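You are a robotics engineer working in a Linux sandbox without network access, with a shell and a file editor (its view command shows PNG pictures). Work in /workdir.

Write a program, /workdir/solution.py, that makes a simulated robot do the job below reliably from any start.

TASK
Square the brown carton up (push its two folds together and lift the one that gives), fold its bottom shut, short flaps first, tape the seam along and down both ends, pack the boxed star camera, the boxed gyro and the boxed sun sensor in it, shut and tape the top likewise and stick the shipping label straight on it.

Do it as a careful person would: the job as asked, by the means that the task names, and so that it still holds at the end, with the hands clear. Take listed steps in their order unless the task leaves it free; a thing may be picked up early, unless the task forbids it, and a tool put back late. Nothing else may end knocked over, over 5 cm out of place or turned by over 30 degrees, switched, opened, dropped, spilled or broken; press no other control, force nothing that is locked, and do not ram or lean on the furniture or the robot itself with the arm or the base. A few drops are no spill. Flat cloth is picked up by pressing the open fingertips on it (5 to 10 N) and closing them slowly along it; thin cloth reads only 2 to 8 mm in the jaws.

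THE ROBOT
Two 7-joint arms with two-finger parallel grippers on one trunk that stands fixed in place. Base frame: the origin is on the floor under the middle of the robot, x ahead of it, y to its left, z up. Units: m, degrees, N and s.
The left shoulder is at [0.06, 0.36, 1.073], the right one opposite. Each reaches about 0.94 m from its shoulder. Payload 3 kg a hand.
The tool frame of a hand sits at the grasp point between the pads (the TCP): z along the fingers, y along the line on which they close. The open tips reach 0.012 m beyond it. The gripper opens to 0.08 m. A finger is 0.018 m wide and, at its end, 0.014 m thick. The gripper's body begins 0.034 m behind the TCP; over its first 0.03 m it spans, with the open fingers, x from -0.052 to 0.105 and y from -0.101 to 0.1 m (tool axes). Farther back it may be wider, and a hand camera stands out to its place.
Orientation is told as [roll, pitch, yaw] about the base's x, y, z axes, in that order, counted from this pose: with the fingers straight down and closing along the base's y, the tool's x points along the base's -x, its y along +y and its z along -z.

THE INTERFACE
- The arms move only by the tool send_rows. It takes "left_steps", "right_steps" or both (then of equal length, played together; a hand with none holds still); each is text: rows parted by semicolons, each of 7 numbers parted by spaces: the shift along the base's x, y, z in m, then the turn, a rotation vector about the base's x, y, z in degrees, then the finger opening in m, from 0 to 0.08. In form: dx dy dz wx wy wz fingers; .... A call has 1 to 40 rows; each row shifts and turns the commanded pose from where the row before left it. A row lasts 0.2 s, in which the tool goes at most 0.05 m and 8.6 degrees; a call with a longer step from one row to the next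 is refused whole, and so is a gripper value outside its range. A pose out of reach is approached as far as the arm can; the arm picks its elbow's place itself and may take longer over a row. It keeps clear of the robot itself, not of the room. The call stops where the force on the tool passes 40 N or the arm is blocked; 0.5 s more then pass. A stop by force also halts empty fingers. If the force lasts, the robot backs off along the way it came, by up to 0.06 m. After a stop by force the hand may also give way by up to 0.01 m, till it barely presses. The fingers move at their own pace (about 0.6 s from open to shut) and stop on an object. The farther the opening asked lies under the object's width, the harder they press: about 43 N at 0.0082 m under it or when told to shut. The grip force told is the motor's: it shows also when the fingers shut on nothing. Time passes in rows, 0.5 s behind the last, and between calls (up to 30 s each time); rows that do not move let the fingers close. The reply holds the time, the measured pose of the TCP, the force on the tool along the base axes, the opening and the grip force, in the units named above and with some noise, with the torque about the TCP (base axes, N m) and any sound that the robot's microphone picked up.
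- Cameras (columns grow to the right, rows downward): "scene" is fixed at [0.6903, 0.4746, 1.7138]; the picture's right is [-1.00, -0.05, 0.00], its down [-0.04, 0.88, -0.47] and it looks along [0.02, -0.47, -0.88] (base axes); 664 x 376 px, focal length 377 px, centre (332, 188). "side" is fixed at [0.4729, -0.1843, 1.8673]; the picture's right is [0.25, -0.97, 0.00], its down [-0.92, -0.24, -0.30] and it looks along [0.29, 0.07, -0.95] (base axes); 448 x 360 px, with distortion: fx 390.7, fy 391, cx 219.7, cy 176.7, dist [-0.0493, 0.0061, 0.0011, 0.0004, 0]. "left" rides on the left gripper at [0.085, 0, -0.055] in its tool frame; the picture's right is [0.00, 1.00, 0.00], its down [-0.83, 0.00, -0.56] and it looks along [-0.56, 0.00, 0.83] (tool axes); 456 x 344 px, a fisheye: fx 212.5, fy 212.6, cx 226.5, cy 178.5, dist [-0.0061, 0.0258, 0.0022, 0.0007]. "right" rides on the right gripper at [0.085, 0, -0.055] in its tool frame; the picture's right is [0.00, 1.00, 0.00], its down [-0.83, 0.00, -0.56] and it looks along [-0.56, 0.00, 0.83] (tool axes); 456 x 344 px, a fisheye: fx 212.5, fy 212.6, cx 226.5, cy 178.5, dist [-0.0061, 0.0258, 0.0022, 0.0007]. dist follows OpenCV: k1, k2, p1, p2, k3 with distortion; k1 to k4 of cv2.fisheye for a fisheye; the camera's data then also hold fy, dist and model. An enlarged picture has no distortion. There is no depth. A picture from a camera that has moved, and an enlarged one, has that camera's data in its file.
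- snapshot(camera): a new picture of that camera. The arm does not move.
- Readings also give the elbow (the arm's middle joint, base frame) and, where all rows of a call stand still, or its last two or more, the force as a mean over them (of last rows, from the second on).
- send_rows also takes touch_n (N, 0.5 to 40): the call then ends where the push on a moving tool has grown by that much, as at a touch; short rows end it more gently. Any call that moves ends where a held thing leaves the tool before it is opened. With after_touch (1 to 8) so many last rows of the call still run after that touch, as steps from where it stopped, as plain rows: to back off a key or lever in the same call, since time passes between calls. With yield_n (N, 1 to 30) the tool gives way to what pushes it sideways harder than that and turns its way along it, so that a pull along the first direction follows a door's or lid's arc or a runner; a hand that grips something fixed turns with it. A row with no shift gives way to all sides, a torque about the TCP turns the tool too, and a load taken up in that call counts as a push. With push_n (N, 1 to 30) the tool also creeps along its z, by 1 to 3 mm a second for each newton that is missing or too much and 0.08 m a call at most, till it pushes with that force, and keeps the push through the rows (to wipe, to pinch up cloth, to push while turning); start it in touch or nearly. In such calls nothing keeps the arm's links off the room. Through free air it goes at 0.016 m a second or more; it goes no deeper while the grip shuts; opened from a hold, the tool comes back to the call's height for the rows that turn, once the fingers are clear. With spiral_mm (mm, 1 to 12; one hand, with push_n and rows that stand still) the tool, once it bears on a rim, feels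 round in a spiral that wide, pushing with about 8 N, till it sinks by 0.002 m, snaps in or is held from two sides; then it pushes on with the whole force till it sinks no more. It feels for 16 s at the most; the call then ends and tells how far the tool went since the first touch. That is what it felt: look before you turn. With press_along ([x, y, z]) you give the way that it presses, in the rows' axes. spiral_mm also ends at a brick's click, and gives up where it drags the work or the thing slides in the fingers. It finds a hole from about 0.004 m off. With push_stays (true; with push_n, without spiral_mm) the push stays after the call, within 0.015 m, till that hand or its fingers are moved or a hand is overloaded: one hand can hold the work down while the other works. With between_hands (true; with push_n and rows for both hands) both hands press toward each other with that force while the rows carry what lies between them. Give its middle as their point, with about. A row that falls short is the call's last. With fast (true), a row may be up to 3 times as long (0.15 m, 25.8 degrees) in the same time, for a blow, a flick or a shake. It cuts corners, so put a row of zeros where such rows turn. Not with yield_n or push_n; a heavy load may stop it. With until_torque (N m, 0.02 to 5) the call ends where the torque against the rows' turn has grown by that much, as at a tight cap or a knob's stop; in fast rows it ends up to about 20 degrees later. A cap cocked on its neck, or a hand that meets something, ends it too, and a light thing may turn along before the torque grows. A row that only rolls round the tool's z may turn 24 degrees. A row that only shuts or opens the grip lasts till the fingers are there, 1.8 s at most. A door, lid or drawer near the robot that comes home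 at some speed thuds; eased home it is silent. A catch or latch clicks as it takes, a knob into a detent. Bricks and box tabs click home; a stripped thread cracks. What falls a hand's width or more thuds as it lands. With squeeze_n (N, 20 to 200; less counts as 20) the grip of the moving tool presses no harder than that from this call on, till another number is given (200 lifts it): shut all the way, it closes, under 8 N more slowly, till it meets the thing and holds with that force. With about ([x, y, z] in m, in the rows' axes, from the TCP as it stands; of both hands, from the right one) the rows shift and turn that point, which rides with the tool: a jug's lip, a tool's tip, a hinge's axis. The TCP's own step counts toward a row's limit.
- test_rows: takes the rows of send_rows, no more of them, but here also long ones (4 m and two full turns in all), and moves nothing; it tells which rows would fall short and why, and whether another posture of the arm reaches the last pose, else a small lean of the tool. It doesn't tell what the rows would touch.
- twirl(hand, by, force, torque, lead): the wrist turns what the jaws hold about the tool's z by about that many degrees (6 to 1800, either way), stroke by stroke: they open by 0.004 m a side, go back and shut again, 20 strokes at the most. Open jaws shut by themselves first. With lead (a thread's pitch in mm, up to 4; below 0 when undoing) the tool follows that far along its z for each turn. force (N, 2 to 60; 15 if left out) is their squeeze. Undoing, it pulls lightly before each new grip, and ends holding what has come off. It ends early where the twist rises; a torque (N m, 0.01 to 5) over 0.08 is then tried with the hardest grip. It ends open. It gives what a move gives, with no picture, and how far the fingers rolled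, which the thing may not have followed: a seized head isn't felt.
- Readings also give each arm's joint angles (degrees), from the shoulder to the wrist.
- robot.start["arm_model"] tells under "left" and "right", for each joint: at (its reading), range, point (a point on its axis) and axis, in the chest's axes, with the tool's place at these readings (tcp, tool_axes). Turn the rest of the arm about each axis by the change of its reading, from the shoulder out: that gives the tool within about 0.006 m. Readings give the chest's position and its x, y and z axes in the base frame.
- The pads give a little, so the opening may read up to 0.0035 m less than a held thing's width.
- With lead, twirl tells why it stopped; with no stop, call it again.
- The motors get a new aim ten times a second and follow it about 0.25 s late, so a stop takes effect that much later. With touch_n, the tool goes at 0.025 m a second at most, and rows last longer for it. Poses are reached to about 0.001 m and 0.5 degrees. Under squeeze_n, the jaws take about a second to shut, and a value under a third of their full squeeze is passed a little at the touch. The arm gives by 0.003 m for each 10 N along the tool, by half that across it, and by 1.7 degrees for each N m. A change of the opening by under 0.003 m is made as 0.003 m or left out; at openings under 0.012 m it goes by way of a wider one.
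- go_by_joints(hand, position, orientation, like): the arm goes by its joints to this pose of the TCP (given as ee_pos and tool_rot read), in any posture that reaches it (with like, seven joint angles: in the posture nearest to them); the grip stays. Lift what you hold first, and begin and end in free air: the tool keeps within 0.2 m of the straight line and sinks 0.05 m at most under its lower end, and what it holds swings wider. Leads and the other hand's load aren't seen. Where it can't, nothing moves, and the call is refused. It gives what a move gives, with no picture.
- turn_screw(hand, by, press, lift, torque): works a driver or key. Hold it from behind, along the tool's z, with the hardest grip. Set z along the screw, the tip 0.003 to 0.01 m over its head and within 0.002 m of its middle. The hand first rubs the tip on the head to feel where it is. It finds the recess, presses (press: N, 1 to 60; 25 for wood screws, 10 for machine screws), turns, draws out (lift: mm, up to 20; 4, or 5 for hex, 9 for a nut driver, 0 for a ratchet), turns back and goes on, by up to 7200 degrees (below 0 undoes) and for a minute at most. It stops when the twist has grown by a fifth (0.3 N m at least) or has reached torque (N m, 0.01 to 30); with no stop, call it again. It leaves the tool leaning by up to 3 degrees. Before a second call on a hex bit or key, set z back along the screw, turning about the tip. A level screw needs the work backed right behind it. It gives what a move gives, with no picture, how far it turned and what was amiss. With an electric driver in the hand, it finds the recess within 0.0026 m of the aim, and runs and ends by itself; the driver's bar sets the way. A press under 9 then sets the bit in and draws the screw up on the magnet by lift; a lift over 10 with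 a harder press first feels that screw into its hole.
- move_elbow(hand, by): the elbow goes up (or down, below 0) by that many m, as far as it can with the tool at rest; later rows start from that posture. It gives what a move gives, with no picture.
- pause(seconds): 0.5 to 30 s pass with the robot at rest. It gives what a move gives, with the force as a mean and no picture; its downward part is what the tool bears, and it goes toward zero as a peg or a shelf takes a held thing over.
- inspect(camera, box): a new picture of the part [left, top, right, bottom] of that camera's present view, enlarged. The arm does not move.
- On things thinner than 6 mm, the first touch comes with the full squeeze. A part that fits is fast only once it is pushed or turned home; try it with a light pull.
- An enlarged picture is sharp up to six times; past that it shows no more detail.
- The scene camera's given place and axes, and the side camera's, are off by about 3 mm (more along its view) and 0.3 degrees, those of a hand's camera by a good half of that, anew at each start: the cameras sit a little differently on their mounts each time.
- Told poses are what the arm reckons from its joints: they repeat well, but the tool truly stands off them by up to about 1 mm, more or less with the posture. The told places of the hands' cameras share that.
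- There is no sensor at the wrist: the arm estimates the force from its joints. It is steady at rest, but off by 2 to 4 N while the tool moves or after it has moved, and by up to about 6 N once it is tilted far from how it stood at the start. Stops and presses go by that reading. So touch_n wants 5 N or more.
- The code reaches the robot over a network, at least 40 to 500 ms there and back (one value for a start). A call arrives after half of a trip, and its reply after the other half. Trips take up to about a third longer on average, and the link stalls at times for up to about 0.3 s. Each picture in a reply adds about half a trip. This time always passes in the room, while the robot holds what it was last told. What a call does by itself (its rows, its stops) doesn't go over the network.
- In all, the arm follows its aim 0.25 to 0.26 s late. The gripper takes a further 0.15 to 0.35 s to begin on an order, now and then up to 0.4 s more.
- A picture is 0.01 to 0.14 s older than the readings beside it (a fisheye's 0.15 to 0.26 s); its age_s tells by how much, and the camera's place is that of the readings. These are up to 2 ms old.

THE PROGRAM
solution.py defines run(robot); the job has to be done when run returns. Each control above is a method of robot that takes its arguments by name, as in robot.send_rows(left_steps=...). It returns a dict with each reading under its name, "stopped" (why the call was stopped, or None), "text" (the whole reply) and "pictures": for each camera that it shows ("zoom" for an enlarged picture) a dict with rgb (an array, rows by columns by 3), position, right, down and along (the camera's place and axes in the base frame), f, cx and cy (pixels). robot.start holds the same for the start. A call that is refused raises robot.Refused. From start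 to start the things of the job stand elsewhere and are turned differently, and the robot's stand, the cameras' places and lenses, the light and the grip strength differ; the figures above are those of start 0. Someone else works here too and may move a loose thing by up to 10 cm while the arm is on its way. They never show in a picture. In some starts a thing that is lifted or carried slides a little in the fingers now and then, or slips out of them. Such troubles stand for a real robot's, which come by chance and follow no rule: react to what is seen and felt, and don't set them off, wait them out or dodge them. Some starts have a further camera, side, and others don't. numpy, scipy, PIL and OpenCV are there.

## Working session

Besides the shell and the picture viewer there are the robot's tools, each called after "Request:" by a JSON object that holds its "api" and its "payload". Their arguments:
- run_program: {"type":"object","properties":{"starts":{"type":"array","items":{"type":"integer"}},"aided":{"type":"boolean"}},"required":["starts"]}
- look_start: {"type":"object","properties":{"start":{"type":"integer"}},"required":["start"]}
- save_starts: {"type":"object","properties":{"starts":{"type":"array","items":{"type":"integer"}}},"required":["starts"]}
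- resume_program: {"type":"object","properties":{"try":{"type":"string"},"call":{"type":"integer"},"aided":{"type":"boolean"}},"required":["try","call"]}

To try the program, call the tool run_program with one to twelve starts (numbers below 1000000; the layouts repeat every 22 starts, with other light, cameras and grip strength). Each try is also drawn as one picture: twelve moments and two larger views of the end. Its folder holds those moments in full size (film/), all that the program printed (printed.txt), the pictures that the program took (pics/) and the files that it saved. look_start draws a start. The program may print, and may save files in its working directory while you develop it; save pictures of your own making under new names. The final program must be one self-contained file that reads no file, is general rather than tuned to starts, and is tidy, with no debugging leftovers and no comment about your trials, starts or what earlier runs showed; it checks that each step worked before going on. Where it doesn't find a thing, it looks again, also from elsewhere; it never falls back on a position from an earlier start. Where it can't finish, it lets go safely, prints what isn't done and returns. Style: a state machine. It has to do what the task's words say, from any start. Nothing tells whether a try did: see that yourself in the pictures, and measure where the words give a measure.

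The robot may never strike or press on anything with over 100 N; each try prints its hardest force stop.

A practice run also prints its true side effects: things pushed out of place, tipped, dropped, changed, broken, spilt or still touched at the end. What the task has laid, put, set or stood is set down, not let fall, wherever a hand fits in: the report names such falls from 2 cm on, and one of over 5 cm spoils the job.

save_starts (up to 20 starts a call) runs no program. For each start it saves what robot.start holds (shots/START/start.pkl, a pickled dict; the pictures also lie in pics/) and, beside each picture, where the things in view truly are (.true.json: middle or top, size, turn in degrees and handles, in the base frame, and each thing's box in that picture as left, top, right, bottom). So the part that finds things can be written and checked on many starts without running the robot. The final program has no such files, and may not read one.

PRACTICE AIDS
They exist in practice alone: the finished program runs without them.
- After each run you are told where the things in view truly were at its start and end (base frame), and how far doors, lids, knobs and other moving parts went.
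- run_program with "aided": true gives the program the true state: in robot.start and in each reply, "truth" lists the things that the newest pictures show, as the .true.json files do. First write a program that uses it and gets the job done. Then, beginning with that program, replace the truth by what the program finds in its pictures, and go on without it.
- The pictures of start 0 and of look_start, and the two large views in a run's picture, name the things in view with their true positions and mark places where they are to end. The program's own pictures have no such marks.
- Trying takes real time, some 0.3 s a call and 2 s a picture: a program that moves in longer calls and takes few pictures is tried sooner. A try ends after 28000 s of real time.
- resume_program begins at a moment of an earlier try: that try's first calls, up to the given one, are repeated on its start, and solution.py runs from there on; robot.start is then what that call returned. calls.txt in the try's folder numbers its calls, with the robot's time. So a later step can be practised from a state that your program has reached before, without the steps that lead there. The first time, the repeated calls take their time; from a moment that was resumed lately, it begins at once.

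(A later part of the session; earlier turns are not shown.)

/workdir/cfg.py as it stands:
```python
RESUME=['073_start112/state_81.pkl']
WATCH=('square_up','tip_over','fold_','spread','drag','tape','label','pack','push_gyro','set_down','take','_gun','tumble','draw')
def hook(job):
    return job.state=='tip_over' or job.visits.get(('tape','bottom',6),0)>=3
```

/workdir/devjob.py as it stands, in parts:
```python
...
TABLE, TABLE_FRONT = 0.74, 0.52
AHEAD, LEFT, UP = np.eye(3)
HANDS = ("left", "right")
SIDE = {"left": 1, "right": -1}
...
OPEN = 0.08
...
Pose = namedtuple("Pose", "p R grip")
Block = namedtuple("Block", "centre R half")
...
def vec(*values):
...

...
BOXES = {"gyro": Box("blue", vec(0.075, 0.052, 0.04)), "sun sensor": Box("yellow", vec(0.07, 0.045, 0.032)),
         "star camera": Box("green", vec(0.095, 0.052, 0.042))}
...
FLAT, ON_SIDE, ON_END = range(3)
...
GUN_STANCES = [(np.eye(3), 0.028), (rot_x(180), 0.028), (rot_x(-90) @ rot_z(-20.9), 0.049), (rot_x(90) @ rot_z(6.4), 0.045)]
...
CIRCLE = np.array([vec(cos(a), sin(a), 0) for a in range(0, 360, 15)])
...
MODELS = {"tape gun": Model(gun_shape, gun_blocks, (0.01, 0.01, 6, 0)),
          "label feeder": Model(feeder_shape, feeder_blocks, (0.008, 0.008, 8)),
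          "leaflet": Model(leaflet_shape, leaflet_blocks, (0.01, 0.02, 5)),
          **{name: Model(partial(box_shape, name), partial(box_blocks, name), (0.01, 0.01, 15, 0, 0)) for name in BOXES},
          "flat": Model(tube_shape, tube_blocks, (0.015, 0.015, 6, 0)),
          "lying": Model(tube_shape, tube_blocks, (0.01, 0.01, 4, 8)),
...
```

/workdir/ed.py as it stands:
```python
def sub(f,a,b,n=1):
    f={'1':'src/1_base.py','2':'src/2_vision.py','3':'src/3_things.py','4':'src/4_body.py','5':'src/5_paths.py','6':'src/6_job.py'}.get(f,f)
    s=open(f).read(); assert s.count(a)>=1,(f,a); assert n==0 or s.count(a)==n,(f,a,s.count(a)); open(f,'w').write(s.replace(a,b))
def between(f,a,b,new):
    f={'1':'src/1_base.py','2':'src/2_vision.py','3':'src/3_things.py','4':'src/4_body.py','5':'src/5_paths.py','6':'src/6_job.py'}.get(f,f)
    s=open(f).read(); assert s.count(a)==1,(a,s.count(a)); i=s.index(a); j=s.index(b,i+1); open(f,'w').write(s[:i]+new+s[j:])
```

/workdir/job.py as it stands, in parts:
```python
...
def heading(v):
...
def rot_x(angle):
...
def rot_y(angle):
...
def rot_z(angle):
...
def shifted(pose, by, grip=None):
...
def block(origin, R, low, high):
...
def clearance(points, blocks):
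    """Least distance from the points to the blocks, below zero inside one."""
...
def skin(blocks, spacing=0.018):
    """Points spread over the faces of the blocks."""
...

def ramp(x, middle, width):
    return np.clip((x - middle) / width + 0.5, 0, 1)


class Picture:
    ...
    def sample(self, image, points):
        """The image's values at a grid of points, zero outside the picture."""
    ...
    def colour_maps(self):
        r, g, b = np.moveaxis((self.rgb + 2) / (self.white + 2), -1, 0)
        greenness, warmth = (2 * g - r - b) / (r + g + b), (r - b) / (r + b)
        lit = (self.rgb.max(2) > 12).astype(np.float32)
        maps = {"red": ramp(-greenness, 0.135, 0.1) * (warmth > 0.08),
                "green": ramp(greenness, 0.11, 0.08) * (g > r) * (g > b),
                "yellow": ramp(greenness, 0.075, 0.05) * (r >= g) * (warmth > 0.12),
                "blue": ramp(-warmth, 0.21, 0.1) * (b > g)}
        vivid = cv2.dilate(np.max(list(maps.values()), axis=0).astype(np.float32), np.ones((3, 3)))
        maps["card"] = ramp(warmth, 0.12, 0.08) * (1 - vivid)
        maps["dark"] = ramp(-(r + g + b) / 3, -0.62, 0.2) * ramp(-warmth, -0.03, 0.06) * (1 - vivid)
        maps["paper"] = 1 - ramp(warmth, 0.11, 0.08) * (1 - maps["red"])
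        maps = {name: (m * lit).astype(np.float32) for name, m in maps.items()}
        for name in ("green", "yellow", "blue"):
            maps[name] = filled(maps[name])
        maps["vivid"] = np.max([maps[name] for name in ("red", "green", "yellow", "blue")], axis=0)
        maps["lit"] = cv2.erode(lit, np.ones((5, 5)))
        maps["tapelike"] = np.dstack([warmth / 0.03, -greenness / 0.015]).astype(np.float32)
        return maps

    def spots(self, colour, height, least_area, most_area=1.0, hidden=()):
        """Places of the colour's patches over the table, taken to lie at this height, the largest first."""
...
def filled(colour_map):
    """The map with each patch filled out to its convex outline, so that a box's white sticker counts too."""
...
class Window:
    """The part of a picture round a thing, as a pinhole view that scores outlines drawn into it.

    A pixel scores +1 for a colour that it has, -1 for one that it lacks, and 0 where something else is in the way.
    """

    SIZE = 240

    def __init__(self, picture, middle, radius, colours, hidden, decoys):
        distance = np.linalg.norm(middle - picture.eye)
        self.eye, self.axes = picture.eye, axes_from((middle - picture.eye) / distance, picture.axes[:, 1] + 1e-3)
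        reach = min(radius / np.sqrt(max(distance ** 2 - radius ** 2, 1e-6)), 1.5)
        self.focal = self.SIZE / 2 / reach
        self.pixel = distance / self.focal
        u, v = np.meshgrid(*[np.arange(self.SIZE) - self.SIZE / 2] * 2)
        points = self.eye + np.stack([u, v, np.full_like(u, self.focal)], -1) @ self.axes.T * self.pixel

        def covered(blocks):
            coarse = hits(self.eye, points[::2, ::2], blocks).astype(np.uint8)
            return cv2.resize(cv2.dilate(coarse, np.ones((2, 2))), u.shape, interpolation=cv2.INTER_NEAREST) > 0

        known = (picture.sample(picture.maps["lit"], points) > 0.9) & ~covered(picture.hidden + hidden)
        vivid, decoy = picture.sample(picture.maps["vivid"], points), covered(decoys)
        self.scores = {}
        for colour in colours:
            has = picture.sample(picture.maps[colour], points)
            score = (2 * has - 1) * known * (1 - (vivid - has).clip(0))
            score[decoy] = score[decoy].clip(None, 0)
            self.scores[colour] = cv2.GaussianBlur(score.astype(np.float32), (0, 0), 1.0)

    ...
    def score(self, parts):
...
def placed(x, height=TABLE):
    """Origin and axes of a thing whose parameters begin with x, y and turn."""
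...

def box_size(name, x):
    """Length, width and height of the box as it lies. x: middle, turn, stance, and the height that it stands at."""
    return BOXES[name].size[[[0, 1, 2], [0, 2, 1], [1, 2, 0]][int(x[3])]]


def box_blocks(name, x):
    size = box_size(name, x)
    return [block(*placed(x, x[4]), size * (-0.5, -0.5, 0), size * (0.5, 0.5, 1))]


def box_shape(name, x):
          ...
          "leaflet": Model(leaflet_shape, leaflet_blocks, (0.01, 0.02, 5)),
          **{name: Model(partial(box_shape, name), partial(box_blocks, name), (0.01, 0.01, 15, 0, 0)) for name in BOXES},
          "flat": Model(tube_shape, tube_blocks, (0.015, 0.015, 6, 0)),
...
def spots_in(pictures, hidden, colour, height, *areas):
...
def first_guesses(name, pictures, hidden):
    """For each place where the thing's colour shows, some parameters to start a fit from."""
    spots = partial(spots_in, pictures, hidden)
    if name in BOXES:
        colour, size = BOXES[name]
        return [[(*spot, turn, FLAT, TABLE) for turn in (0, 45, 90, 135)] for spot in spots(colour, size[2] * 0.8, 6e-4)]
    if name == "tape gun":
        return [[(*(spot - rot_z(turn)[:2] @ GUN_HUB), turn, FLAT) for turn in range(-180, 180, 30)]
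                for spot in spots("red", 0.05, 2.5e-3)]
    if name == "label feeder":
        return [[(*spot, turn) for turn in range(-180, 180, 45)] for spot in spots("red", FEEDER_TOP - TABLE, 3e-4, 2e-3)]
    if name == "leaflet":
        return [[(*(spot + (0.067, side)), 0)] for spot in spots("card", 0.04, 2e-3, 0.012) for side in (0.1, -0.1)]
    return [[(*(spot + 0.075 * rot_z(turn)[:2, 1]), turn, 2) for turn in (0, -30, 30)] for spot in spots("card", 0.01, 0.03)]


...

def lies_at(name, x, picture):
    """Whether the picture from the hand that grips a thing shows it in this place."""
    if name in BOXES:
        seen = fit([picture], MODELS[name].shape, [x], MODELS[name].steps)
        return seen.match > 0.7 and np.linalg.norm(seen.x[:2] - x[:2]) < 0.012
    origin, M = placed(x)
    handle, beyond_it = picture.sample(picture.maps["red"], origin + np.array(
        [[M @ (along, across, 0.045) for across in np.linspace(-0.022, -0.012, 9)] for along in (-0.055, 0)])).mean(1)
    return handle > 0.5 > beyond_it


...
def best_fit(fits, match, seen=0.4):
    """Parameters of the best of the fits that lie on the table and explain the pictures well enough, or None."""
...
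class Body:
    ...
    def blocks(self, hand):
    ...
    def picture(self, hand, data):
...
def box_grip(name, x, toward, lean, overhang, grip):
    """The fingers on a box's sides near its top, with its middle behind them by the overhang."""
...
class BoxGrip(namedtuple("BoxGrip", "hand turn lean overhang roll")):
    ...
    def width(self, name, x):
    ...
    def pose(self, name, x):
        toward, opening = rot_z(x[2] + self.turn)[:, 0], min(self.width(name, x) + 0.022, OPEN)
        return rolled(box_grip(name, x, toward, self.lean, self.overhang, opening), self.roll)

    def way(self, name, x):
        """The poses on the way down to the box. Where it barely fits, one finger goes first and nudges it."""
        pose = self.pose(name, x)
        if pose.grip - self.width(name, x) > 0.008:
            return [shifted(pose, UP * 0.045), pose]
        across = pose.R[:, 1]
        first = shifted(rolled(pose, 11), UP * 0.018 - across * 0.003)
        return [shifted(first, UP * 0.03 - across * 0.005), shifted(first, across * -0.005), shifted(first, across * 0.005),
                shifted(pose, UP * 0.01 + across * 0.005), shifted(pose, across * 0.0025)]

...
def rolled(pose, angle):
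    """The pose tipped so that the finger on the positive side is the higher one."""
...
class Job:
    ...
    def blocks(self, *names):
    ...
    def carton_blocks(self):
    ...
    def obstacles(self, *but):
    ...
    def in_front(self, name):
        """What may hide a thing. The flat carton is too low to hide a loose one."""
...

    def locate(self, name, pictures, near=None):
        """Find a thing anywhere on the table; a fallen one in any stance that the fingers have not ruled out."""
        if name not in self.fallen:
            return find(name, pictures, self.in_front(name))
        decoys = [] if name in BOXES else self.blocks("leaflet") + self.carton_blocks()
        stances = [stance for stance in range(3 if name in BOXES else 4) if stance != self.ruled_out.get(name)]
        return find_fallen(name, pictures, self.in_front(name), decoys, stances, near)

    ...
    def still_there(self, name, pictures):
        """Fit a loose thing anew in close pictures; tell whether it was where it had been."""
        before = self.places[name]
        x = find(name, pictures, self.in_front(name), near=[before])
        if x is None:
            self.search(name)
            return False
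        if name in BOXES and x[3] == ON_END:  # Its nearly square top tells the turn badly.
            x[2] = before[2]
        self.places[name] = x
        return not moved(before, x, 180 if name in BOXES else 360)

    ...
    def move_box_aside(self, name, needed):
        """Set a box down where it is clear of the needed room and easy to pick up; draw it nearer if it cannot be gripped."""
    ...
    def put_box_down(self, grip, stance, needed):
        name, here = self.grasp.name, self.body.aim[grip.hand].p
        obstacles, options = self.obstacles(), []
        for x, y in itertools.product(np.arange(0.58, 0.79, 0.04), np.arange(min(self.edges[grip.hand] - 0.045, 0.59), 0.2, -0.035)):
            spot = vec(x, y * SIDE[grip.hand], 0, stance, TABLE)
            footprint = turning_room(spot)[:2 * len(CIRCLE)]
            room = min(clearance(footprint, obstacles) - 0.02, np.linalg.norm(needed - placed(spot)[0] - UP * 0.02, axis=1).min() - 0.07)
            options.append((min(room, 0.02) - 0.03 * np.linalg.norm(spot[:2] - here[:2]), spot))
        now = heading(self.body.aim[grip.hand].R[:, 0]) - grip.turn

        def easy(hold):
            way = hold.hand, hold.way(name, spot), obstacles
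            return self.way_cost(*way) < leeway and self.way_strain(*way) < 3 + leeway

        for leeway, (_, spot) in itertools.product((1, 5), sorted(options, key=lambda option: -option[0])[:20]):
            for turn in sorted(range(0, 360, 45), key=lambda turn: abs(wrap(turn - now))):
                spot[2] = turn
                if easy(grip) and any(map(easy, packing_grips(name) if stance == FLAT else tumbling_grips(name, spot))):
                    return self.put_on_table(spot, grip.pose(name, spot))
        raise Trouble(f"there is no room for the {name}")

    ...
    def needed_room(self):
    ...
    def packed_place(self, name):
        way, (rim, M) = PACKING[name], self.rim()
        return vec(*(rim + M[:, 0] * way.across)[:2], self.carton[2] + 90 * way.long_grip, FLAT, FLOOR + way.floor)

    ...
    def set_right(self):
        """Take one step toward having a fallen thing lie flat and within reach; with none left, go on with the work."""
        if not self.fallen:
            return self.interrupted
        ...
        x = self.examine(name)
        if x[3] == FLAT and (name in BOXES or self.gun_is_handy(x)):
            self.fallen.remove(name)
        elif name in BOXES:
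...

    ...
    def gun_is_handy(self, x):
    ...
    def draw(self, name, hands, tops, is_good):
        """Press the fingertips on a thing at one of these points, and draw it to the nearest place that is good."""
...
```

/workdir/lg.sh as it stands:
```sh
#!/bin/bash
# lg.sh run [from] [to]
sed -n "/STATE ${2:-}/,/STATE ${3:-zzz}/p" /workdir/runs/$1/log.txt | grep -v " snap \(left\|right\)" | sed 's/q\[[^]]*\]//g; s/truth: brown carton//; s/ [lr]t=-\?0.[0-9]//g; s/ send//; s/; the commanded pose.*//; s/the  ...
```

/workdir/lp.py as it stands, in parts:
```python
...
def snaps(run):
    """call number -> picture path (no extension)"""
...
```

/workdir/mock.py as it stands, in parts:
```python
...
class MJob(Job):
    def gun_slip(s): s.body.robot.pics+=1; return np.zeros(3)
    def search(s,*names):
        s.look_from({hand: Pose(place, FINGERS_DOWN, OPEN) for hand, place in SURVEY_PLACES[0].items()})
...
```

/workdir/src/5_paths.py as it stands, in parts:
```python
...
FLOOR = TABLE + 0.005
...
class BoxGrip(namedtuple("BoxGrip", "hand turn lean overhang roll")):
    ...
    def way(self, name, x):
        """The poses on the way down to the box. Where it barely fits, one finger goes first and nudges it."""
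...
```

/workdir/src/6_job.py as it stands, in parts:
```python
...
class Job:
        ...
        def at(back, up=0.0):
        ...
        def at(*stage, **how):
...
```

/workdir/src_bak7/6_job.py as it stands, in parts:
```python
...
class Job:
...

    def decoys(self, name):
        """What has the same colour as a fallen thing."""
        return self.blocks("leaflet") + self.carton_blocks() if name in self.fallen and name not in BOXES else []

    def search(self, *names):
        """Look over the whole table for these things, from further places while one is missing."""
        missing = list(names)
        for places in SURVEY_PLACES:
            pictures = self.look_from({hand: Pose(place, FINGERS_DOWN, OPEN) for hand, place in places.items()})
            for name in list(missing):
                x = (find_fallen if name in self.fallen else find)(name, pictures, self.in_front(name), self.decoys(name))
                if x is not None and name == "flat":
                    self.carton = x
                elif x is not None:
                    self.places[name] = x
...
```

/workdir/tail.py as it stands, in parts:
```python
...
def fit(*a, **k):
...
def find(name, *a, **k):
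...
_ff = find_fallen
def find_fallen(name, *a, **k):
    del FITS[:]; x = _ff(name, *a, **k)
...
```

```bash
cd /workdir; cat > t79.py <<'E'
from lp import *
run='073_start115'
S=snaps(run)
print({k:v.split('/')[-1] for k,v in S.items() if 225<k<300})
ks=[k for k in S if 231<k<275][:9]
ims=[cv2.imread(S[k]+'.png') for k in ks]
for im,k in zip(ims,ks): cv2.putText(im,str(k),(5,20),0,0.7,(0,0,255),2)
while len(ims)%3: ims.append(ims[0]*0)
cv2.imwrite('v/a.png',np.vstack([np.hstack(ims[i:i+3]) for i in range(0,len(ims),3)]))
E
python3 t79.py; W=260 ./lg.sh 073_start115 | awk '/STATE.*call 222/,/STATE.*call 287/' | grep -v "^ \[" | cut -c1-330
```

```text
{229: '269_right', 239: '280_left', 240: '281_right', 242: '283_left', 243: '284_right', 245: '286_left', 246: '287_right', 249: '291_right', 251: '293_right', 254: '296_right', 263: '306_left', 264: '307_right', 266: '309_left', 267: '310_right', 270: '313_right', 272: '315_right', 275: '318_right', 277: '321_left', 278: '322_right', 281: '325_right', 287: '331_right', 294: '339_left', 295: '340_right', 297: '342_left', 298: '343_right'}
STATE pack call 222 t=457 wall=676
 GRIPF 0.0 0.0
 find star camera: [ 0.7141 -0.5073 78.0469 0. 0.74 ] fits [(0.98, 0.91)] truth: star camera [0.713, -0.509, 0.761] y-102.0 t0
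 TEXT stopped in row 7 (right hand): the held thing left the tool
pack: stopped in row 7 (right hand): the held thing left the tool
STATE recover call 231 t=475 wall=699
 GRIPF 26.5 0.1
 find top: [ 0.6118 0.0046 -1.75 1.3125 6.125 3.5 -29.75 -34.8125] fits [(0.93, 0.85)] [0.536, 0.001, 0.792] y88.0 t90 brown carton inside [0.612, -0.002, 0.748] y88.0 tNone rt=1.2 ft=-34.2 lw=87.5 bt=-34.3 lb=91.9 rb=89.8
 find tape gun: [ 0.7982 -0.374 2.625 0. ] fits [(0.81, 0.47)] truth: red tape gun [0.799, -0.375, 0.769] y0.0 t0
 find_fallen star camera: [ 0.691 -0.4065 56.25 2. 0.74 ] fits [(0.92, 0.49, [0.691, -0.406, 56.25, 2.0, 0.74]), (0.92, 0.49, [0.691, -0.406, 60.0, 2.0, 0.74]), (0.89, 0.5, [0.715, -0.419, 60.938, 0.0, 0.74]), (0.89, 0.49, [0.715, -0.418, 62.344, 0.0, 0.74])] 
STATE set_right call 246 t=497 wall=730
 GRIPF 0.0 0.1
 find_fallen star camera: [ 0.7098 -0.3827 39.375 2. 0.74 ] fits [(0.78, 0.42, [0.71, -0.383, 39.375, 2.0, 0.74]), (0.77, 0.42, [0.709, -0.384, 40.312, 2.0, 0.74]), (0.77, 0.41, [0.709, -0.384, 37.969, 2.0, 0.74]), (0.77, 0.38, [0.749, -0.357, 3.75, 1.0, 0.74]
 find star camera: [ 0.7165 -0.3827 -4.2188 2. 0.74 ] fits [(0.87, 0.54)] truth: star camera [0.701, -0.392, 0.807] y-121.0 t0
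 TEXT stopped in row 4 (right hand): changed by as much as was asked
set_right: the fingers have met something on their way to the star camera
STATE recover call 256 t=520 wall=754
 GRIPF 0.0 0.2
 find top: [ 0.6118 0.0046 -0.75 -0.6875 6.5 2.75 -32. -34.8125] fits [(0.93, 0.85)] [0.536, 0.001, 0.792] y88.0 t90 brown carton inside [0.612, -0.002, 0.748] y88.0 tNone rt=1.2 ft=-34.2 lw=87.5 bt=-34.3 lb=91.9 rb=89.8
 find_fallen tape gun: [ 0.8006 -0.374 -3.8352 0. ] fits [(0.84, 0.6, [0.801, -0.374, -3.835, 0.0]), (0.84, 0.59, [0.8, -0.374, -3.663, 0.0]), (0.55, 0.55, [0.866, -0.394, 124.529, 0.0]), (0.4, 0.43, [0.85, -0.408, 114.623, 1.0])] truth: red tape gun [0.802, -
 find_fallen star camera: [ 0.6934 -0.4018 55.0781 2. 0.74 ] fits [(0.96, 0.56, [0.693, -0.402, 55.078, 2.0, 0.74]), (0.91, 0.53, [0.719, -0.415, 54.375, 0.0, 0.74]), (0.87, 0.52, [0.716, -0.41, 56.25, 1.0, 0.74])] truth: star camera [0.705, -0.388, 0.807] y-1
STATE set_right call 267 t=537 wall=784
 GRIPF 0.1 0.1
 find_fallen star camera: [ 0.7128 -0.382 32.1094 2. 0.74 ] fits [(0.75, 0.39, [0.713, -0.382, 32.109, 2.0, 0.74]), (0.74, 0.39, [0.712, -0.383, 33.75, 2.0, 0.74]), (0.73, 0.31, [0.758, -0.354, 5.391, 1.0, 0.74]), (0.66, 0.33, [0.734, -0.384, 89.062, 1.0, 0.74
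 find star camera: None fits [(0.67, 0.36, [0.72, -0.382, 52.969, 2.0, 0.74])] truth: star camera [0.705, -0.388, 0.807] y-126.0 t0
 find_fallen star camera: [ 0.6928 -0.4016 56.0156 2. 0.74 ] fits [(0.96, 0.56, [0.693, -0.402, 56.016, 2.0, 0.74]), (0.91, 0.52, [0.719, -0.415, 54.375, 0.0, 0.74]), (0.87, 0.52, [0.717, -0.41, 58.125, 1.0, 0.74])] truth: star camera [0.705, -0.388, 0.807] y-
 find star camera: [ 0.7209 -0.3804 55.3125 2. 0.74 ] fits [(0.9, 0.51)] truth: star camera [0.705, -0.388, 0.807] y-126.0 t0
 find star camera: [ 0.6879 -0.3968 53.6719 2. 0.74 ] fits [(0.95, 0.51)] truth: star camera [0.705, -0.388, 0.807] y-126.0 t0
set_right: the star camera keeps moving
STATE recover call 287 t=582 wall=851
```

View /workdir/v/a.png

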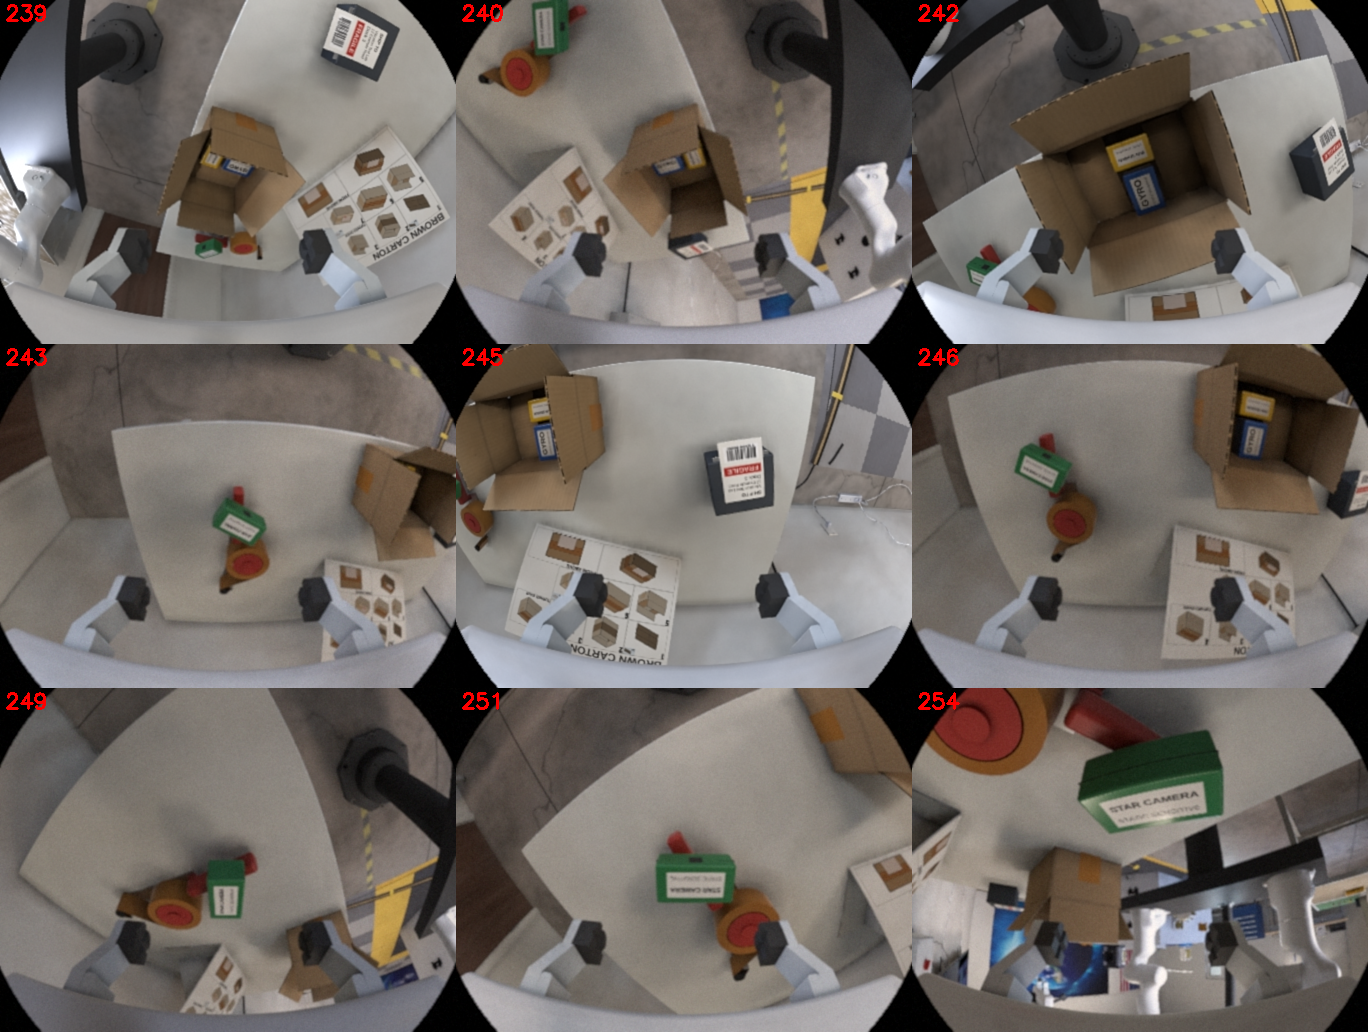

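```bash
cd /workdir; ls runs | wc -l; for r in runs/*; do if [ -f $r/log.txt ]; then f=$r/log.txt; else f=$r/printed.txt; fi; n=$(grep -c "^[a-z_]*: .*left the tool" $f 2>/dev/null); if [ "${n:-0}" != 0 ]; then echo "$(basename $r): $(grep "^[a-z_]*: .*left the tool" $f | sed 's/stopped in //; s/: the held thing left the tool//' | tr '\n' ';' | cut -c1-200)"; fi; done; cat exp2.py | head -80
```

```text
141
048_start2: tape: row 4 (right hand); the commanded pose is now the measured one;recover: row 8 (left hand); the commanded pose is now the measured one;pack: row 4 (left hand); the commanded pose is now the measu
051_start17: make_room: row 4 (right hand); the commanded pose is now the measured one;tape: stopped (right hand); the commanded pose is now the measured one;
051_start2: pack: row 1 (right hand); the commanded pose is now the measured one;put_gun_back: row 18 (right hand); the commanded pose is now the measured one;
054_start21: tape: stopped (right hand); the commanded pose is now the measured one;
054_start5: pack: row 4 (right hand); the commanded pose is now the measured one;
054_start6: tape: row 4 (right hand); the commanded pose is now the measured one;
056_start21: pack: row 10 (left hand); the commanded pose is now the measured one;
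062_start28: tape: row 14 (right hand); the commanded pose is now the measured one;set_right: row 15 (right hand); the commanded pose is now the measured one;recover: row 11 (right hand); the commanded pose is now
067_start37: make_room: row 2 (left hand); the commanded pose is now the measured one;
067_start39: make_room: row 4 (right hand); the commanded pose is now the measured one;
067_start41: make_room: row 2 (left hand); the commanded pose is now the measured one;tape: row 6 (right hand); the commanded pose is now the measured one;pack: row 1 (left hand); the commanded pose is now the mea
072_start110: pack: row 4 (left hand); the commanded pose is now the measured one;
072_start115: make_room: row 2 (left hand); the commanded pose is now the measured one;
073_start115: pack: row 7 (right hand); the commanded pose is now the measured one;
DONE=set()
def drop_box(job,name,roll,lean):
    body=job.body
    grip=job.take_box(name,[g for g in packing_grips(name)]); hand=grip.hand
    p=shifted(body.aim[hand],UP*0.075); body.move(solo(hand,p),speed=0.1)
    M=rot_z(job.grasp.place[2]); ax=M[:,0] if roll else M[:,1]
    for sign in (1,-1):
        R=Rotation.from_rotvec(ax*sign*(roll or lean),degrees=True).as_matrix(); q=Pose(p.p,R@p.R,0)
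        if hand_points([q])[:,2].min()>TABLE+0.008 and body.arms[hand].follow(body.joints(hand),[q]) is not None: break
    body.move(solo(hand,q),speed=0.1); body.let_go(hand,0.08); body.move(solo(hand,shifted(body.aim[hand],UP*0.08)))
    job.grasp=None; job.fallen.add(name); job.interrupted='pack'; job.state='recover'; print('DROPPED',name,TAP.brief((name,)))
def hook(job):
    if MODE=='box':
        if job.state=='pack' and job.to_do[0] not in DONE:
            name=job.to_do[0]; DONE.add(name); drop_box(job,name,*DROPS[name])
        return job.state=='fold_short_flaps'
    if job.state=='tape':
        if 'gun' in DONE: return True
        DONE.add('gun'); job.gun_home=job.gun_places()[0]; job.travel({'left':job.parked('left')}); job.gun_is_handy=lambda x: True; job.flip_gun(*job.flip_plan(job.places['tape gun'])); del job.gun_is_handy
        job.fallen.add('tape gun'); job.interrupted='tape'; job.state='recover'
```

```bash
cd /workdir; ls runs | tr '\n' ' '; cat src/1_base.py | sed -n 1,175p
```

```text
003_start0 004_start0 005_start0 006_start0 007_start0 008_start0 009_start0 010_start0 011_start0 012_start0 013_start0 014_start0 015_start0 016_start0 017_start0 018_start0 019_start0 020_start0 021_start0 022_start0 023_start0 024_start0 025_start0 026_start0 027_start0 028_start0 029_start0 030_start0 031_start0 032_start0 033_start0 034_start0 035_start0 036_start0 037_start0 038_start0 039_start0 042_start0 042_start1 042_start10 042_start2 042_start3 042_start4 042_start5 042_start6 042_start7 042_start8 042_start9 043_start1 044_start0 044_start1 044_start17 044_start4 045_start0 045_start1 045_start17 045_start4 046_start1 047_start1 048_start0 048_start17 048_start2 048_start4 049_start0 050_start0 051_start14 051_start17 051_start2 051_start4 052_start4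 053_start11 053_start19 053_start20 053_start21 053_start3 053_start5 053_start6 053_start7 054_start19 054_start20 054_start21 054_start5 054_start6 054_start7 054_start8 054_start9 055_start8 056_start1 056_start10 056_start12 056_start13 056_start17 056_start21 056_start4 056_start6 057_start17 058_start6 059_start17 060_start6 061_start6 062_start1 062_start15 062_start16 062_start17 062_start18 062_start28 062_start7 062_start9 063_start17 064_start17 065_start17 066_start4 067_start23 067_start29 067_start33 067_start37 067_start39 067_start41 067_start42 067_start50 068_start50 069_start33 070_start33 071_start33 072_start110 072_start112 072_start113 072_start114 072_start115 072_start118 072_start119 072_start120 072_start122 072_start123 072_start124 072_start126 073_start110 073_start112 073_start115 073_start122 074_start112 """Squares up the brown carton, tapes its bottom, packs the three boxed instruments, tapes its top and labels it.

Everything is found with the two hand cameras, by fitting models of the things to their coloured outlines.
The job is a state machine (class Job): each state looks, acts, checks its result and names the next state.
Lengths are in metres and angles in degrees, in the base frame unless stated otherwise.
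"""
import itertools
from collections import Counter, defaultdict, namedtuple
from functools import partial

import cv2
import numpy as np
from scipy.spatial.transform import Rotation

TABLE, TABLE_FRONT = 0.74, 0.52
AHEAD, LEFT, UP = np.eye(3)
HANDS = ("left", "right")
SIDE = {"left": 1, "right": -1}
OTHER = {"left": "right", "right": "left"}
OPEN = 0.08


class Trouble(Exception):
    """A step did not go as it should."""


# ---------------------------------------------------------------- geometry

Pose = namedtuple("Pose", "p R grip")
Block = namedtuple("Block", "centre R half")
FINGERS_DOWN = np.diag([-1.0, 1.0, -1.0])
CORNERS = np.array(list(itertools.product((-1.0, 1.0), repeat=3)))


def vec(*values):
    return np.array(values, float)


def sin(angle):
    return np.sin(np.radians(angle))


def cos(angle):
    return np.cos(np.radians(angle))


def wrap(angle, period=360):
    return (angle + period / 2) % period - period / 2


def unit(v):
    return v / np.linalg.norm(v)


def heading(v):
    return np.degrees(np.arctan2(v[1], v[0]))


def rot_x(angle):
    c, s = cos(angle), sin(angle)
    return np.array([[1, 0, 0], [0, c, -s], [0, s, c]])


def rot_y(angle):
    c, s = cos(angle), sin(angle)
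    return np.array([[c, 0, s], [0, 1, 0], [-s, 0, c]])


def rot_z(angle):
    c, s = cos(angle), sin(angle)
    return np.array([[c, -s, 0], [s, c, 0], [0, 0, 1]])


def rot_vector(R):
    return Rotation.from_matrix(R).as_rotvec(degrees=True)


def nearest_rotation(M):
    u, _, vt = np.linalg.svd(np.array(M, float))
    return u @ vt


def axes_from(z, y):
    """Tool axes with the fingers along z, closing along y."""
    y = unit(y - z * (y @ z))
    return np.column_stack([np.cross(y, z), y, z])


def leaning(toward, lean=0):
    """Fingers down with the camera's side toward a level direction, then tilted so that this side comes up."""
    return rot_z(heading(toward) + 180) @ rot_y(lean) @ FINGERS_DOWN


def shifted(pose, by, grip=None):
    return Pose(pose.p + by, pose.R, pose.grip if grip is None else grip)


def gripping(pose, grip):
    return Pose(pose.p, pose.R, grip)


def raised(pose, height):
    return shifted(pose, UP * max(0, height - pose.p[2]))


def slipped(pose, slip):
    """Where the hand would be, had it gone along with a thing that slipped by (x, z, turn) between its pads."""
    return Pose(pose.p + pose.R @ vec(slip[0], 0, slip[1]), pose.R @ rot_y(slip[2]), pose.grip)


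def making_up_for(pose, slip):
    R = pose.R @ rot_y(-slip[2])
    return Pose(pose.p - R @ vec(slip[0], 0, slip[1]), R, pose.grip)


def strides(a, b, length, angle):
    """How many strides of at most this length and angle lead from pose a to pose b."""
    turn = np.linalg.norm(rot_vector(b.R @ a.R.T))
    return max(1, int(np.ceil(max(np.linalg.norm(b.p - a.p) / length, turn / angle) - 1e-6)))


def divided(a, b, n):
    """The n poses in equal strides after a up to b."""
    turn = np.radians(rot_vector(b.R @ a.R.T))
    return [Pose(a.p + (b.p - a.p) * i / n, cv2.Rodrigues(turn * i / n)[0] @ a.R, b.grip) for i in range(1, n + 1)]


def densely(poses, length=0.03, angle=10):
    return poses[:1] + [p for a, b in zip(poses, poses[1:]) for p in divided(a, b, strides(a, b, length, angle))]


def block(origin, R, low, high):
    low, high = np.array(low, float), np.array(high, float)
    return Block(origin + R @ (low + high) / 2, R, np.abs(high - low) / 2)


def corners(b):
    return b.centre + (CORNERS * b.half) @ b.R.T


def clearance(points, blocks):
    """Least distance from the points to the blocks, below zero inside one."""
    least = 1.0
    for b in blocks:
        beyond = np.abs((points - b.centre) @ b.R) - b.half
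        least = min(least, (np.linalg.norm(beyond.clip(0), axis=1) + beyond.max(1).clip(None, 0)).min())
    return least


def skin(blocks, spacing=0.018):
    """Points spread over the faces of the blocks."""
    points = []
    for b in blocks:
        grid = np.array(list(itertools.product(*(np.linspace(-1, 1, int(2 * h / spacing) + 2) for h in b.half))))
        points.append(b.centre + (grid[np.abs(grid).max(1) == 1] * b.half) @ b.R.T)
    return np.vstack(points)


# ---------------------------------------------------------------- the robot's shape and kinematics

CAMERA_AT = vec(0.085, 0, -0.055)
CAMERA_AXES = nearest_rotation([[0, -0.827, -0.562], [1, 0, 0], [0, -0.562, 0.827]])


def hand_blocks(pose, camera=True):
    w = pose.grip / 2
    spans = [((-0.024, -0.102, -0.07), (0.024, 0.102, -0.034)), ((-0.032, -0.1, -0.11), (0.032, 0.1, -0.065)),
             ((-0.052, -0.017, -0.082), (-0.02, 0.017, -0.045)), ((-0.046, -0.046, -0.21), (0.046, 0.046, -0.11))]
    for side in (-1, 1):
        spans += [((-0.01, side * w, -0.012), (0.01, side * (w + 0.015), 0.012)),
                  ((-0.011, side * (w + 0.003), -0.034), (0.011, side * (w + 0.027), -0.01))]
    if camera:
        spans += [((0.075, -0.015, -0.082), (0.11, 0.015, -0.049)), ((0.03, -0.01, -0.105), (0.09, 0.01, -0.07))]
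    return [block(pose.p, pose.R, *span) for span in spans]
```

```bash
cd /workdir; cp -r src src_bak9; cat > e3.py <<'E'
from ed import *
sub('2','''    A pixel scores +1 for a colour that it has, -1 for one that it lacks, and 0 where something else is in the way.
''','''    A pixel scores +1 for a colour that it has, -1 for one that it lacks, and 0 where something else is in the way.
    Where a decoy stands, the colour is no sign of the thing; a box's colour shows even in front of what may hide it.
''')
sub('2','''        known = (picture.sample(picture.maps["lit"], points) > 0.9) & ~covered(picture.hidden + hidden)
        vivid, decoy = picture.sample(picture.maps["vivid"], points), covered(decoys)
''','''        known = (picture.sample(picture.maps["lit"], points) > 0.9) & ~covered(picture.hidden)
        vivid, behind, decoy = picture.sample(picture.maps["vivid"], points), covered(hidden), covered(decoys)
''')
sub('2','''            score[decoy] = score[decoy].clip(None, 0)
''','''            score[behind] = score[behind].clip(0) * (colour in BOX_COLOURS)
            score[decoy] = score[decoy].clip(None, 0)
''')
sub('2','''        for name in ("green", "yellow", "blue"):
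            maps[name] = filled(maps[name])
        maps["vivid"] = np.max([maps[name] for name in ("red", "green", "yellow", "blue")], axis=0)
''','''        for name in BOX_COLOURS:
            maps[name] = filled(maps[name])
        maps["vivid"] = np.max([maps[name] for name in ("red", *BOX_COLOURS)], axis=0)
''')
sub('2','''def ramp(x, middle, width):''','''BOX_COLOURS = ("green", "yellow", "blue")


def ramp(x, middle, width):''')
sub('3','''def box_size(name, x):
    """Length, width and height of the box as it lies. x: middle, turn, stance, and the height that it stands at."""
    return BOXES[name].size[[[0, 1, 2], [0, 2, 1], [1, 2, 0]][int(x[3])]]


def box_blocks(name, x):
    size = box_size(name, x)
    return [block(*placed(x, x[4]), size * (-0.5, -0.5, 0), size * (0.5, 0.5, 1))]
''','''def box_place(x, y, turn, stance=FLAT, height=TABLE):
    """Parameters of a box that stands level at this height. The last two are its pitch and roll."""
    return vec(x, y, turn, stance, height, 0, 0)


def is_propped(x):
    return x[4] != TABLE


def box_size(name, x):
    """Length, width and height of the box as it lies."""
    return BOXES[name].size[[[0, 1, 2], [0, 2, 1], [1, 2, 0]][int(x[3])]]


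def box_blocks(name, x):
    half = box_size(name, x) / 2
    middle, M = placed(x, x[4] + half[2])
    return [Block(middle, M @ rot_y(x[5]) @ rot_x(x[6]), half)]
''')
sub('3','(0.01, 0.01, 15, 0, 0)) for name in BOXES}','(0.01, 0.01, 15, 0, 0, 0, 0))\n             for name in BOXES}')
sub('3','''        return [[(*spot, turn, FLAT, TABLE) for turn in (0, 45, 90, 135)] for spot in spots(colour, size[2] * 0.8, 6e-4)]
''','''        return [[box_place(*spot, turn) for turn in (0, 45, 90, 135)] for spot in spots(colour, size[2] * 0.8, 6e-4)]
''')
between('3','def find_fallen(','def lies_at(','''def is_near(x, near):
    return near is None or np.linalg.norm(x[:2] - near[:2]) < 0.15


def find_fallen_box(name, pictures, hidden, decoys, others, stances, near):
    """Parameters of a box in any of these stances, on the table or propped on one of the others; None if unseen."""
    shape, steps, fits = MODELS[name].shape, MODELS[name].steps, []
    props = [vec(0, 0, 0, 0, 0.045, 0, 0)] + [vec(0, 0, 0, 0, 0.02, *tilt) for tilt in 25 * CIRCLE[::6, :2]]
    for group, stance in itertools.product(first_guesses(name, pictures, decoys), stances):
        if not is_near(group[0], near):
            continue
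        odds = 0.88 if stance == ON_SIDE else 1  # On its side a box has nearly its flat outline, but seldom lands so.
        level = fit(pictures, shape, [box_place(*guess[:3], stance) for guess in group], steps, hidden, decoys)
        fits.append(level._replace(seen=level.seen * odds))
        if clearance(skin(box_blocks(name, level.x)), others) < 0.05:
            propped = fit(pictures, shape, level.x + props, (0.01, 0.01, 15, 0, 0.01, 12, 12), hidden, decoys)
            points = skin(box_blocks(name, propped.x), 0.008)
            if clearance(points, others) < 0.01 and points[:, 2].min() > TABLE - 0.01 and max(abs(propped.x[5:])) < 50:
                fits.append(propped._replace(seen=propped.seen * odds * 0.85))
    return best_fit(fits, 0.55, 0.3)


def find_fallen_gun(pictures, hidden, decoys, near):
    """Parameters of the gun in whatever stance it lies; None if unseen."""
    rolls = spots_in(pictures, [*hidden, *decoys], "card", 0.05, 1e-3, 0.03)
    reds = spots_in(pictures, hidden, "red", 0.03, 3e-4)
    turns = [(roll, heading(roll - red)) for roll in rolls for red in reds if 0.05 < np.linalg.norm(roll - red) < 0.25]
    starts = [vec(*(roll - rot_z(turn)[:2, 0] * 0.05), turn, stance)
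              for roll, turn in turns[:6] for stance in range(len(GUN_STANCES))]
    return best_fit([fit(pictures, fallen_gun_shape, x + np.outer((-25, 0, 25), (0, 0, 1, 0)), MODELS["tape gun"].steps,
                         hidden, decoys) for x in starts if is_near(x, near)], 0.55, 0.3)


''')
sub('5','''        toward, opening = rot_z(x[2] + self.turn)[:, 0], min(self.width(name, x) + 0.022, OPEN)
        return rolled(box_grip(name, x, toward, self.lean, self.overhang, opening), self.roll)
''','''        toward, opening = rot_z(x[2] + self.turn)[:, 0], min(self.width(name, x) + 0.022, OPEN)
        level = rolled(box_grip(name, x, toward, self.lean, self.overhang, opening), self.roll)
        middle, M, _ = box_blocks(name, x)[0]
        tilt = M @ rot_z(-x[2])
        return Pose(middle + tilt @ (level.p - middle), tilt @ level.R, opening)
''')
sub('5','''            return [shifted(pose, UP * 0.045), pose]
        across''','''            return [shifted(pose, box_blocks(name, x)[0].R[:, 2] * 0.045), pose]
        across''')
between('6','    def locate(','    def search(','''    def decoys(self, name):
        """What may be taken for a loose thing by its colour."""
        return self.blocks("label feeder") if name in BOXES else []

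    def locate(self, name, pictures, near=None):
        """Find a thing anywhere on the table; a fallen box in any stance that the fingers have not ruled out."""
        if name not in self.fallen:
            return find(name, pictures, self.in_front(name), self.decoys(name))
        if name == "tape gun":
            return find_fallen_gun(pictures, self.in_front(name), self.blocks("leaflet") + self.carton_blocks(), near)
        stances = [stance for stance in (FLAT, ON_SIDE, ON_END) if stance != self.ruled_out.get(name)]
        return find_fallen_box(name, pictures, self.in_front(name), self.decoys(name), self.obstacles(name), stances, near)

''')
sub('6','x = find(name, pictures, self.in_front(name), near=[before])','x = find(name, pictures, self.in_front(name), self.decoys(name), [before])')
sub('6','spot = vec(x, y * SIDE[grip.hand], 0, stance, TABLE)','spot = box_place(x, y * SIDE[grip.hand], 0, stance)')
sub('6','return vec(*(rim + M[:, 0] * way.across)[:2], self.carton[2] + 90 * way.long_grip, FLAT, FLOOR + way.floor)','return box_place(*(rim + M[:, 0] * way.across)[:2], self.carton[2] + 90 * way.long_grip, FLAT, FLOOR + way.floor)')
sub('6','''        if x[3] == FLAT and (name in BOXES or self.gun_is_handy(x)):
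''','''        if name in BOXES and is_propped(x):
            self.move_box_aside(name, self.needed_room())
        elif x[3] == FLAT and (name in BOXES or self.gun_is_handy(x)):
''')
sub('6','''        size = box_size(name, x)
        middle, M = placed(x, TABLE + size[2])
        self.draw(name, HANDS, [middle + M @ ((size / 2 - 0.011) * (i, j, 0)) for i in (-1, 0, 1) for j in (-1, 0, 1)], is_good)
''','''        middle, M, half = box_blocks(name, x)[0]
        tops = [middle + M @ ((half - (0.011, 0.011, 0)) * (i, j, 1)) for i in (-1, 0, 1) for j in (-1, 0, 1)]
        self.draw(name, HANDS, tops, is_good)
''')
E
python3 e3.py; grep -n "find_fallen\|FLAT, TABLE\|, TABLE)" src/*.py mock.py mc.py tail.py exp*.py | cut -c1-200; cat mock.py | head -120
```

```text
src/2_vision.py:80:    return np.stack([x, y, np.full_like(x, TABLE)], -1)
src/3_things.py:229:def find_fallen_box(name, pictures, hidden, decoys, others, stances, near):
src/3_things.py:247:def find_fallen_gun(pictures, hidden, decoys, near):
src/6_job.py:91:            return find_fallen_gun(pictures, self.in_front(name), self.blocks("leaflet") + self.carton_blocks(), near)
src/6_job.py:93:        return find_fallen_box(name, pictures, self.in_front(name), self.decoys(name), self.obstacles(name), stances, near)
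tail.py:53:_ff = find_fallen
tail.py:54:def find_fallen(name, *a, **k):
tail.py:57:    print(f'    find_fallen {name}: {x} fits', [(round(f.match, 2), round(f.seen, 2), f.x.round(3).tolist()) for f in best], TAP.brief(('gun',) if 'gun' in name else (name,))); return x
"""kinematic mock: runs the job with ideal perception, to find bugs and reach problems"""
from pt import *
from q1 import truth_places
import traceback
class Refused(Exception): pass
class Mock:
    Refused=Refused
    def __init__(s,n):
        s.start=pickle.load(open(f'shots/{n}/start.pkl','rb')); s.arm={h:Arm(s.start,h) for h in HANDS}
        s.q={h:np.array(s.start[h+'_joint angles'],float) for h in HANDS}; s.pose={h:pose_of(s.start,h) for h in HANDS}
        s.t=0; s.calls=0; s.joint=0; s.pics=0; s.job=None; s.worst={}; s.wq={}; s.minroom={}
    def reply(s,stopped=None):
        r=dict(stopped=stopped,text='',t=s.t); s.calls+=1
        for h in HANDS:
            p=s.pose[h]; r[h+'_ee_pos']=list(p.p); r[h+'_tool_rot']=list(Rotation.from_matrix(p.R@FINGERS_DOWN).as_euler('xyz',degrees=True))
            r[h+'_grip_width']=p.grip; r[h+'_joint angles']=list(s.q[h]); r[h+'_force']=[0,15*SIDE[h],0]
        return r
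    def send_rows(s,touch_n=None,**k):
        n=0
        for h in HANDS:
            if h+'_steps' not in k: continue
            rows=[list(map(float,r.split())) for r in k[h+'_steps'].split(';')]; n=len(rows); assert n<=40
            P=[]
            for r in rows:
                assert np.linalg.norm(r[:3])<=0.05 and np.linalg.norm(r[3:6])<=8.6 and 0<=r[6]<=0.08,r
                p=s.pose[h]; s.pose[h]=Pose(p.p+r[:3],Rotation.from_rotvec(r[3:6],degrees=True).as_matrix()@p.R,r[6]); P.append(s.pose[h])
                q=s.arm[h].inverse(s.pose[h],s.q[h],ease=1)
                if q is None: print('   !! short',s.job.state,h,s.pose[h].p,s.q[h].round()); q=s.arm[h].posture(s.pose[h]); q=s.q[h] if q is None else q
                s.q[h]=q; key=(s.job.state,h); st=s.arm[h].strain(q)
                if st>s.worst.get(key,0): s.worst[key]=st; s.wq[key]=q.round().astype(int).tolist()
            j=s.job; B=j.blocks(*[n for n in j.places if not(np.linalg.norm(j.places[n][:2]-s.pose[h].p[:2])<0.06)])
            c=clearance(j.body.swept(h,P[::2]),B)
            if VERB and c<0.005 and j.state!='take_label': print('   close',j.state,h,round(c,3),P[0].p,P[-1].p,[n for n in j.places if clearance(j.body.swept(h,P[::2]),j.blocks(n))<0.005])
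            s.minroom[j.state]=min(s.minroom.get(j.state,1),c)
        s.t+=n*0.2+0.9
        if touch_n and touch_n<10:
            return s.reply('the force changed by as much as was asked')
        return s.reply()
    def pause(s,seconds): s.t+=seconds; return s.reply()
    def go_by_joints(s,hand,position,orientation,like):
        p=Pose(np.array(position),Rotation.from_euler('xyz',orientation,degrees=True).as_matrix()@FINGERS_DOWN,s.pose[hand].grip)
        q=s.arm[hand].inverse(p,like,ease=0)
        if q is None: raise Refused('joints')
        path=np.array([s.arm[hand].forward(a)[0] for a in np.linspace(s.q[hand],q,20)]); d=path[-1]-path[0]; u=((path-path[0])@d/(d@d+1e-9)).clip(0,1)
        dev=np.linalg.norm(path-path[0]-np.outer(u,d),axis=1).max(); sink=min(path[0,2],path[-1,2])-path[:,2].min()
        if dev>0.15 or sink>0.035: print('   joints?',s.job.state,hand,s.q[hand].round(),'->',q.round(),round(dev,3),round(sink,3),'low',path[:,2].min().round(3))
        if VERB: print('   joints',s.job.state,hand,s.q[hand].round(),'->',q.round())
        s.q[hand]=q; s.pose[hand]=p; s.t+=4; s.joint+=1; return s.reply()
class MJob(Job):
    def gun_slip(s): s.body.robot.pics+=1; return np.zeros(3)
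    def search(s,*names):
        s.look_from({hand: Pose(place, FINGERS_DOWN, OPEN) for hand, place in SURVEY_PLACES[0].items()})
        s.places.update(s.P); s.carton=s.C; return [None,None]
    def still_there(s,n,p): return True
    def fit_carton(s,p,form,x,wide=False): return x
    def see_packed(s,n,p): return None
    def take(s,name,hand,way,pose,width):
        b=s.body; op=b.pose; b.pose=lambda h: op(h)._replace(grip=width); Job.take(s,name,hand,way,pose,width); del b.pose
        s.log.append(f'{name[:4]}:{hand[0]}{round(np.degrees(np.arcsin(pose.R[2,0])))}'+('L' if width>0.072 else '')+('R' if abs(way[-1].R[2,1])>0.1 else ''))
    def put_on_table(s,x,pose): s.log.append('(%.2f %.2f %d)'%tuple(x[:3])); Job.put_on_table(s,x,pose)
    def label_slip(s): return np.zeros(3)
    def check_laid(s): s.see_carton(("labelled", np.r_[s.carton[:8], LABEL_PLACE])); return "press_label"
def look(s,*h): s.robot.pics+=len(h); return [None]*len(h)
job.Outline=lambda *a: None
job.lies_at=lambda *a: True
EDGE={0:(.54,.66),5:(.54,.66),14:(.54,.66),19:(.54,.66),4:(.59,.61),17:(.44,.76)}
job.table_reach=lambda p,side,h: EDGE.get(n,(.64,.56))[0 if side>0 else 1]
job.fit=lambda p,shape,g,*a: Fit(np.array(g[0],float),1,1)
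job.taped_shares=lambda *a: [1,1,1]
Body.look=look
VERB=len(sys.argv)==2
LEAF={0:(1.077,-.098,-11),1:(1.03,-.025,6),2:(1.01,.065,-16),3:(1.009,.11,-5),4:(1.038,.091,-11),5:(1.026,.047,-17),6:(1.087,.038,-2),7:(1.044,.109,0),8:(1.069,-.045,1),9:(1.003,-.006,-5),10:(1.091,.058,4),11:(1.09,.04,-1),12:(1.03,.08,-2),16:(1.066,-.049,-10),18:(1.057,.053,-8),20:(1.1,.027,-8),21:(1.096,-.034,1)}
for n in map(int,sys.argv[1:]):
    r=Mock(n); j=MJob(r); r.job=j; j.P=truth_places(n); j.C=j.P.pop('lying'); j.log=[]
    j.P['tape gun']=j.P.pop('gun'); j.P['label feeder']=j.P.pop('feeder'); j.P['leaflet']=vec(*LEAF.get(n,(1.1,0,0)))
    t0=time.time()
    while j.state!='done':
        st=j.state; t1=time.time(); j.step()
        if VERB: print(st,round(r.t),'cpu',round(time.time()-t1,1),{h[0]:(round(float(r.worst.get((st,h),0)),1),r.wq.get((st,h)) if r.worst.get((st,h),0)>4 else '') for h in HANDS},round(r.minroom.get(st,1),3))
    print(n,'last',st,'y',round(j.work_y,2),round(j.tape_y,2),round(j.upend_y,2),'t',round(r.t),'cpu',round(time.time()-t0),' '.join(j.log),{k:round(v*1000) for k,v in r.minroom.items() if v<0.008})
```

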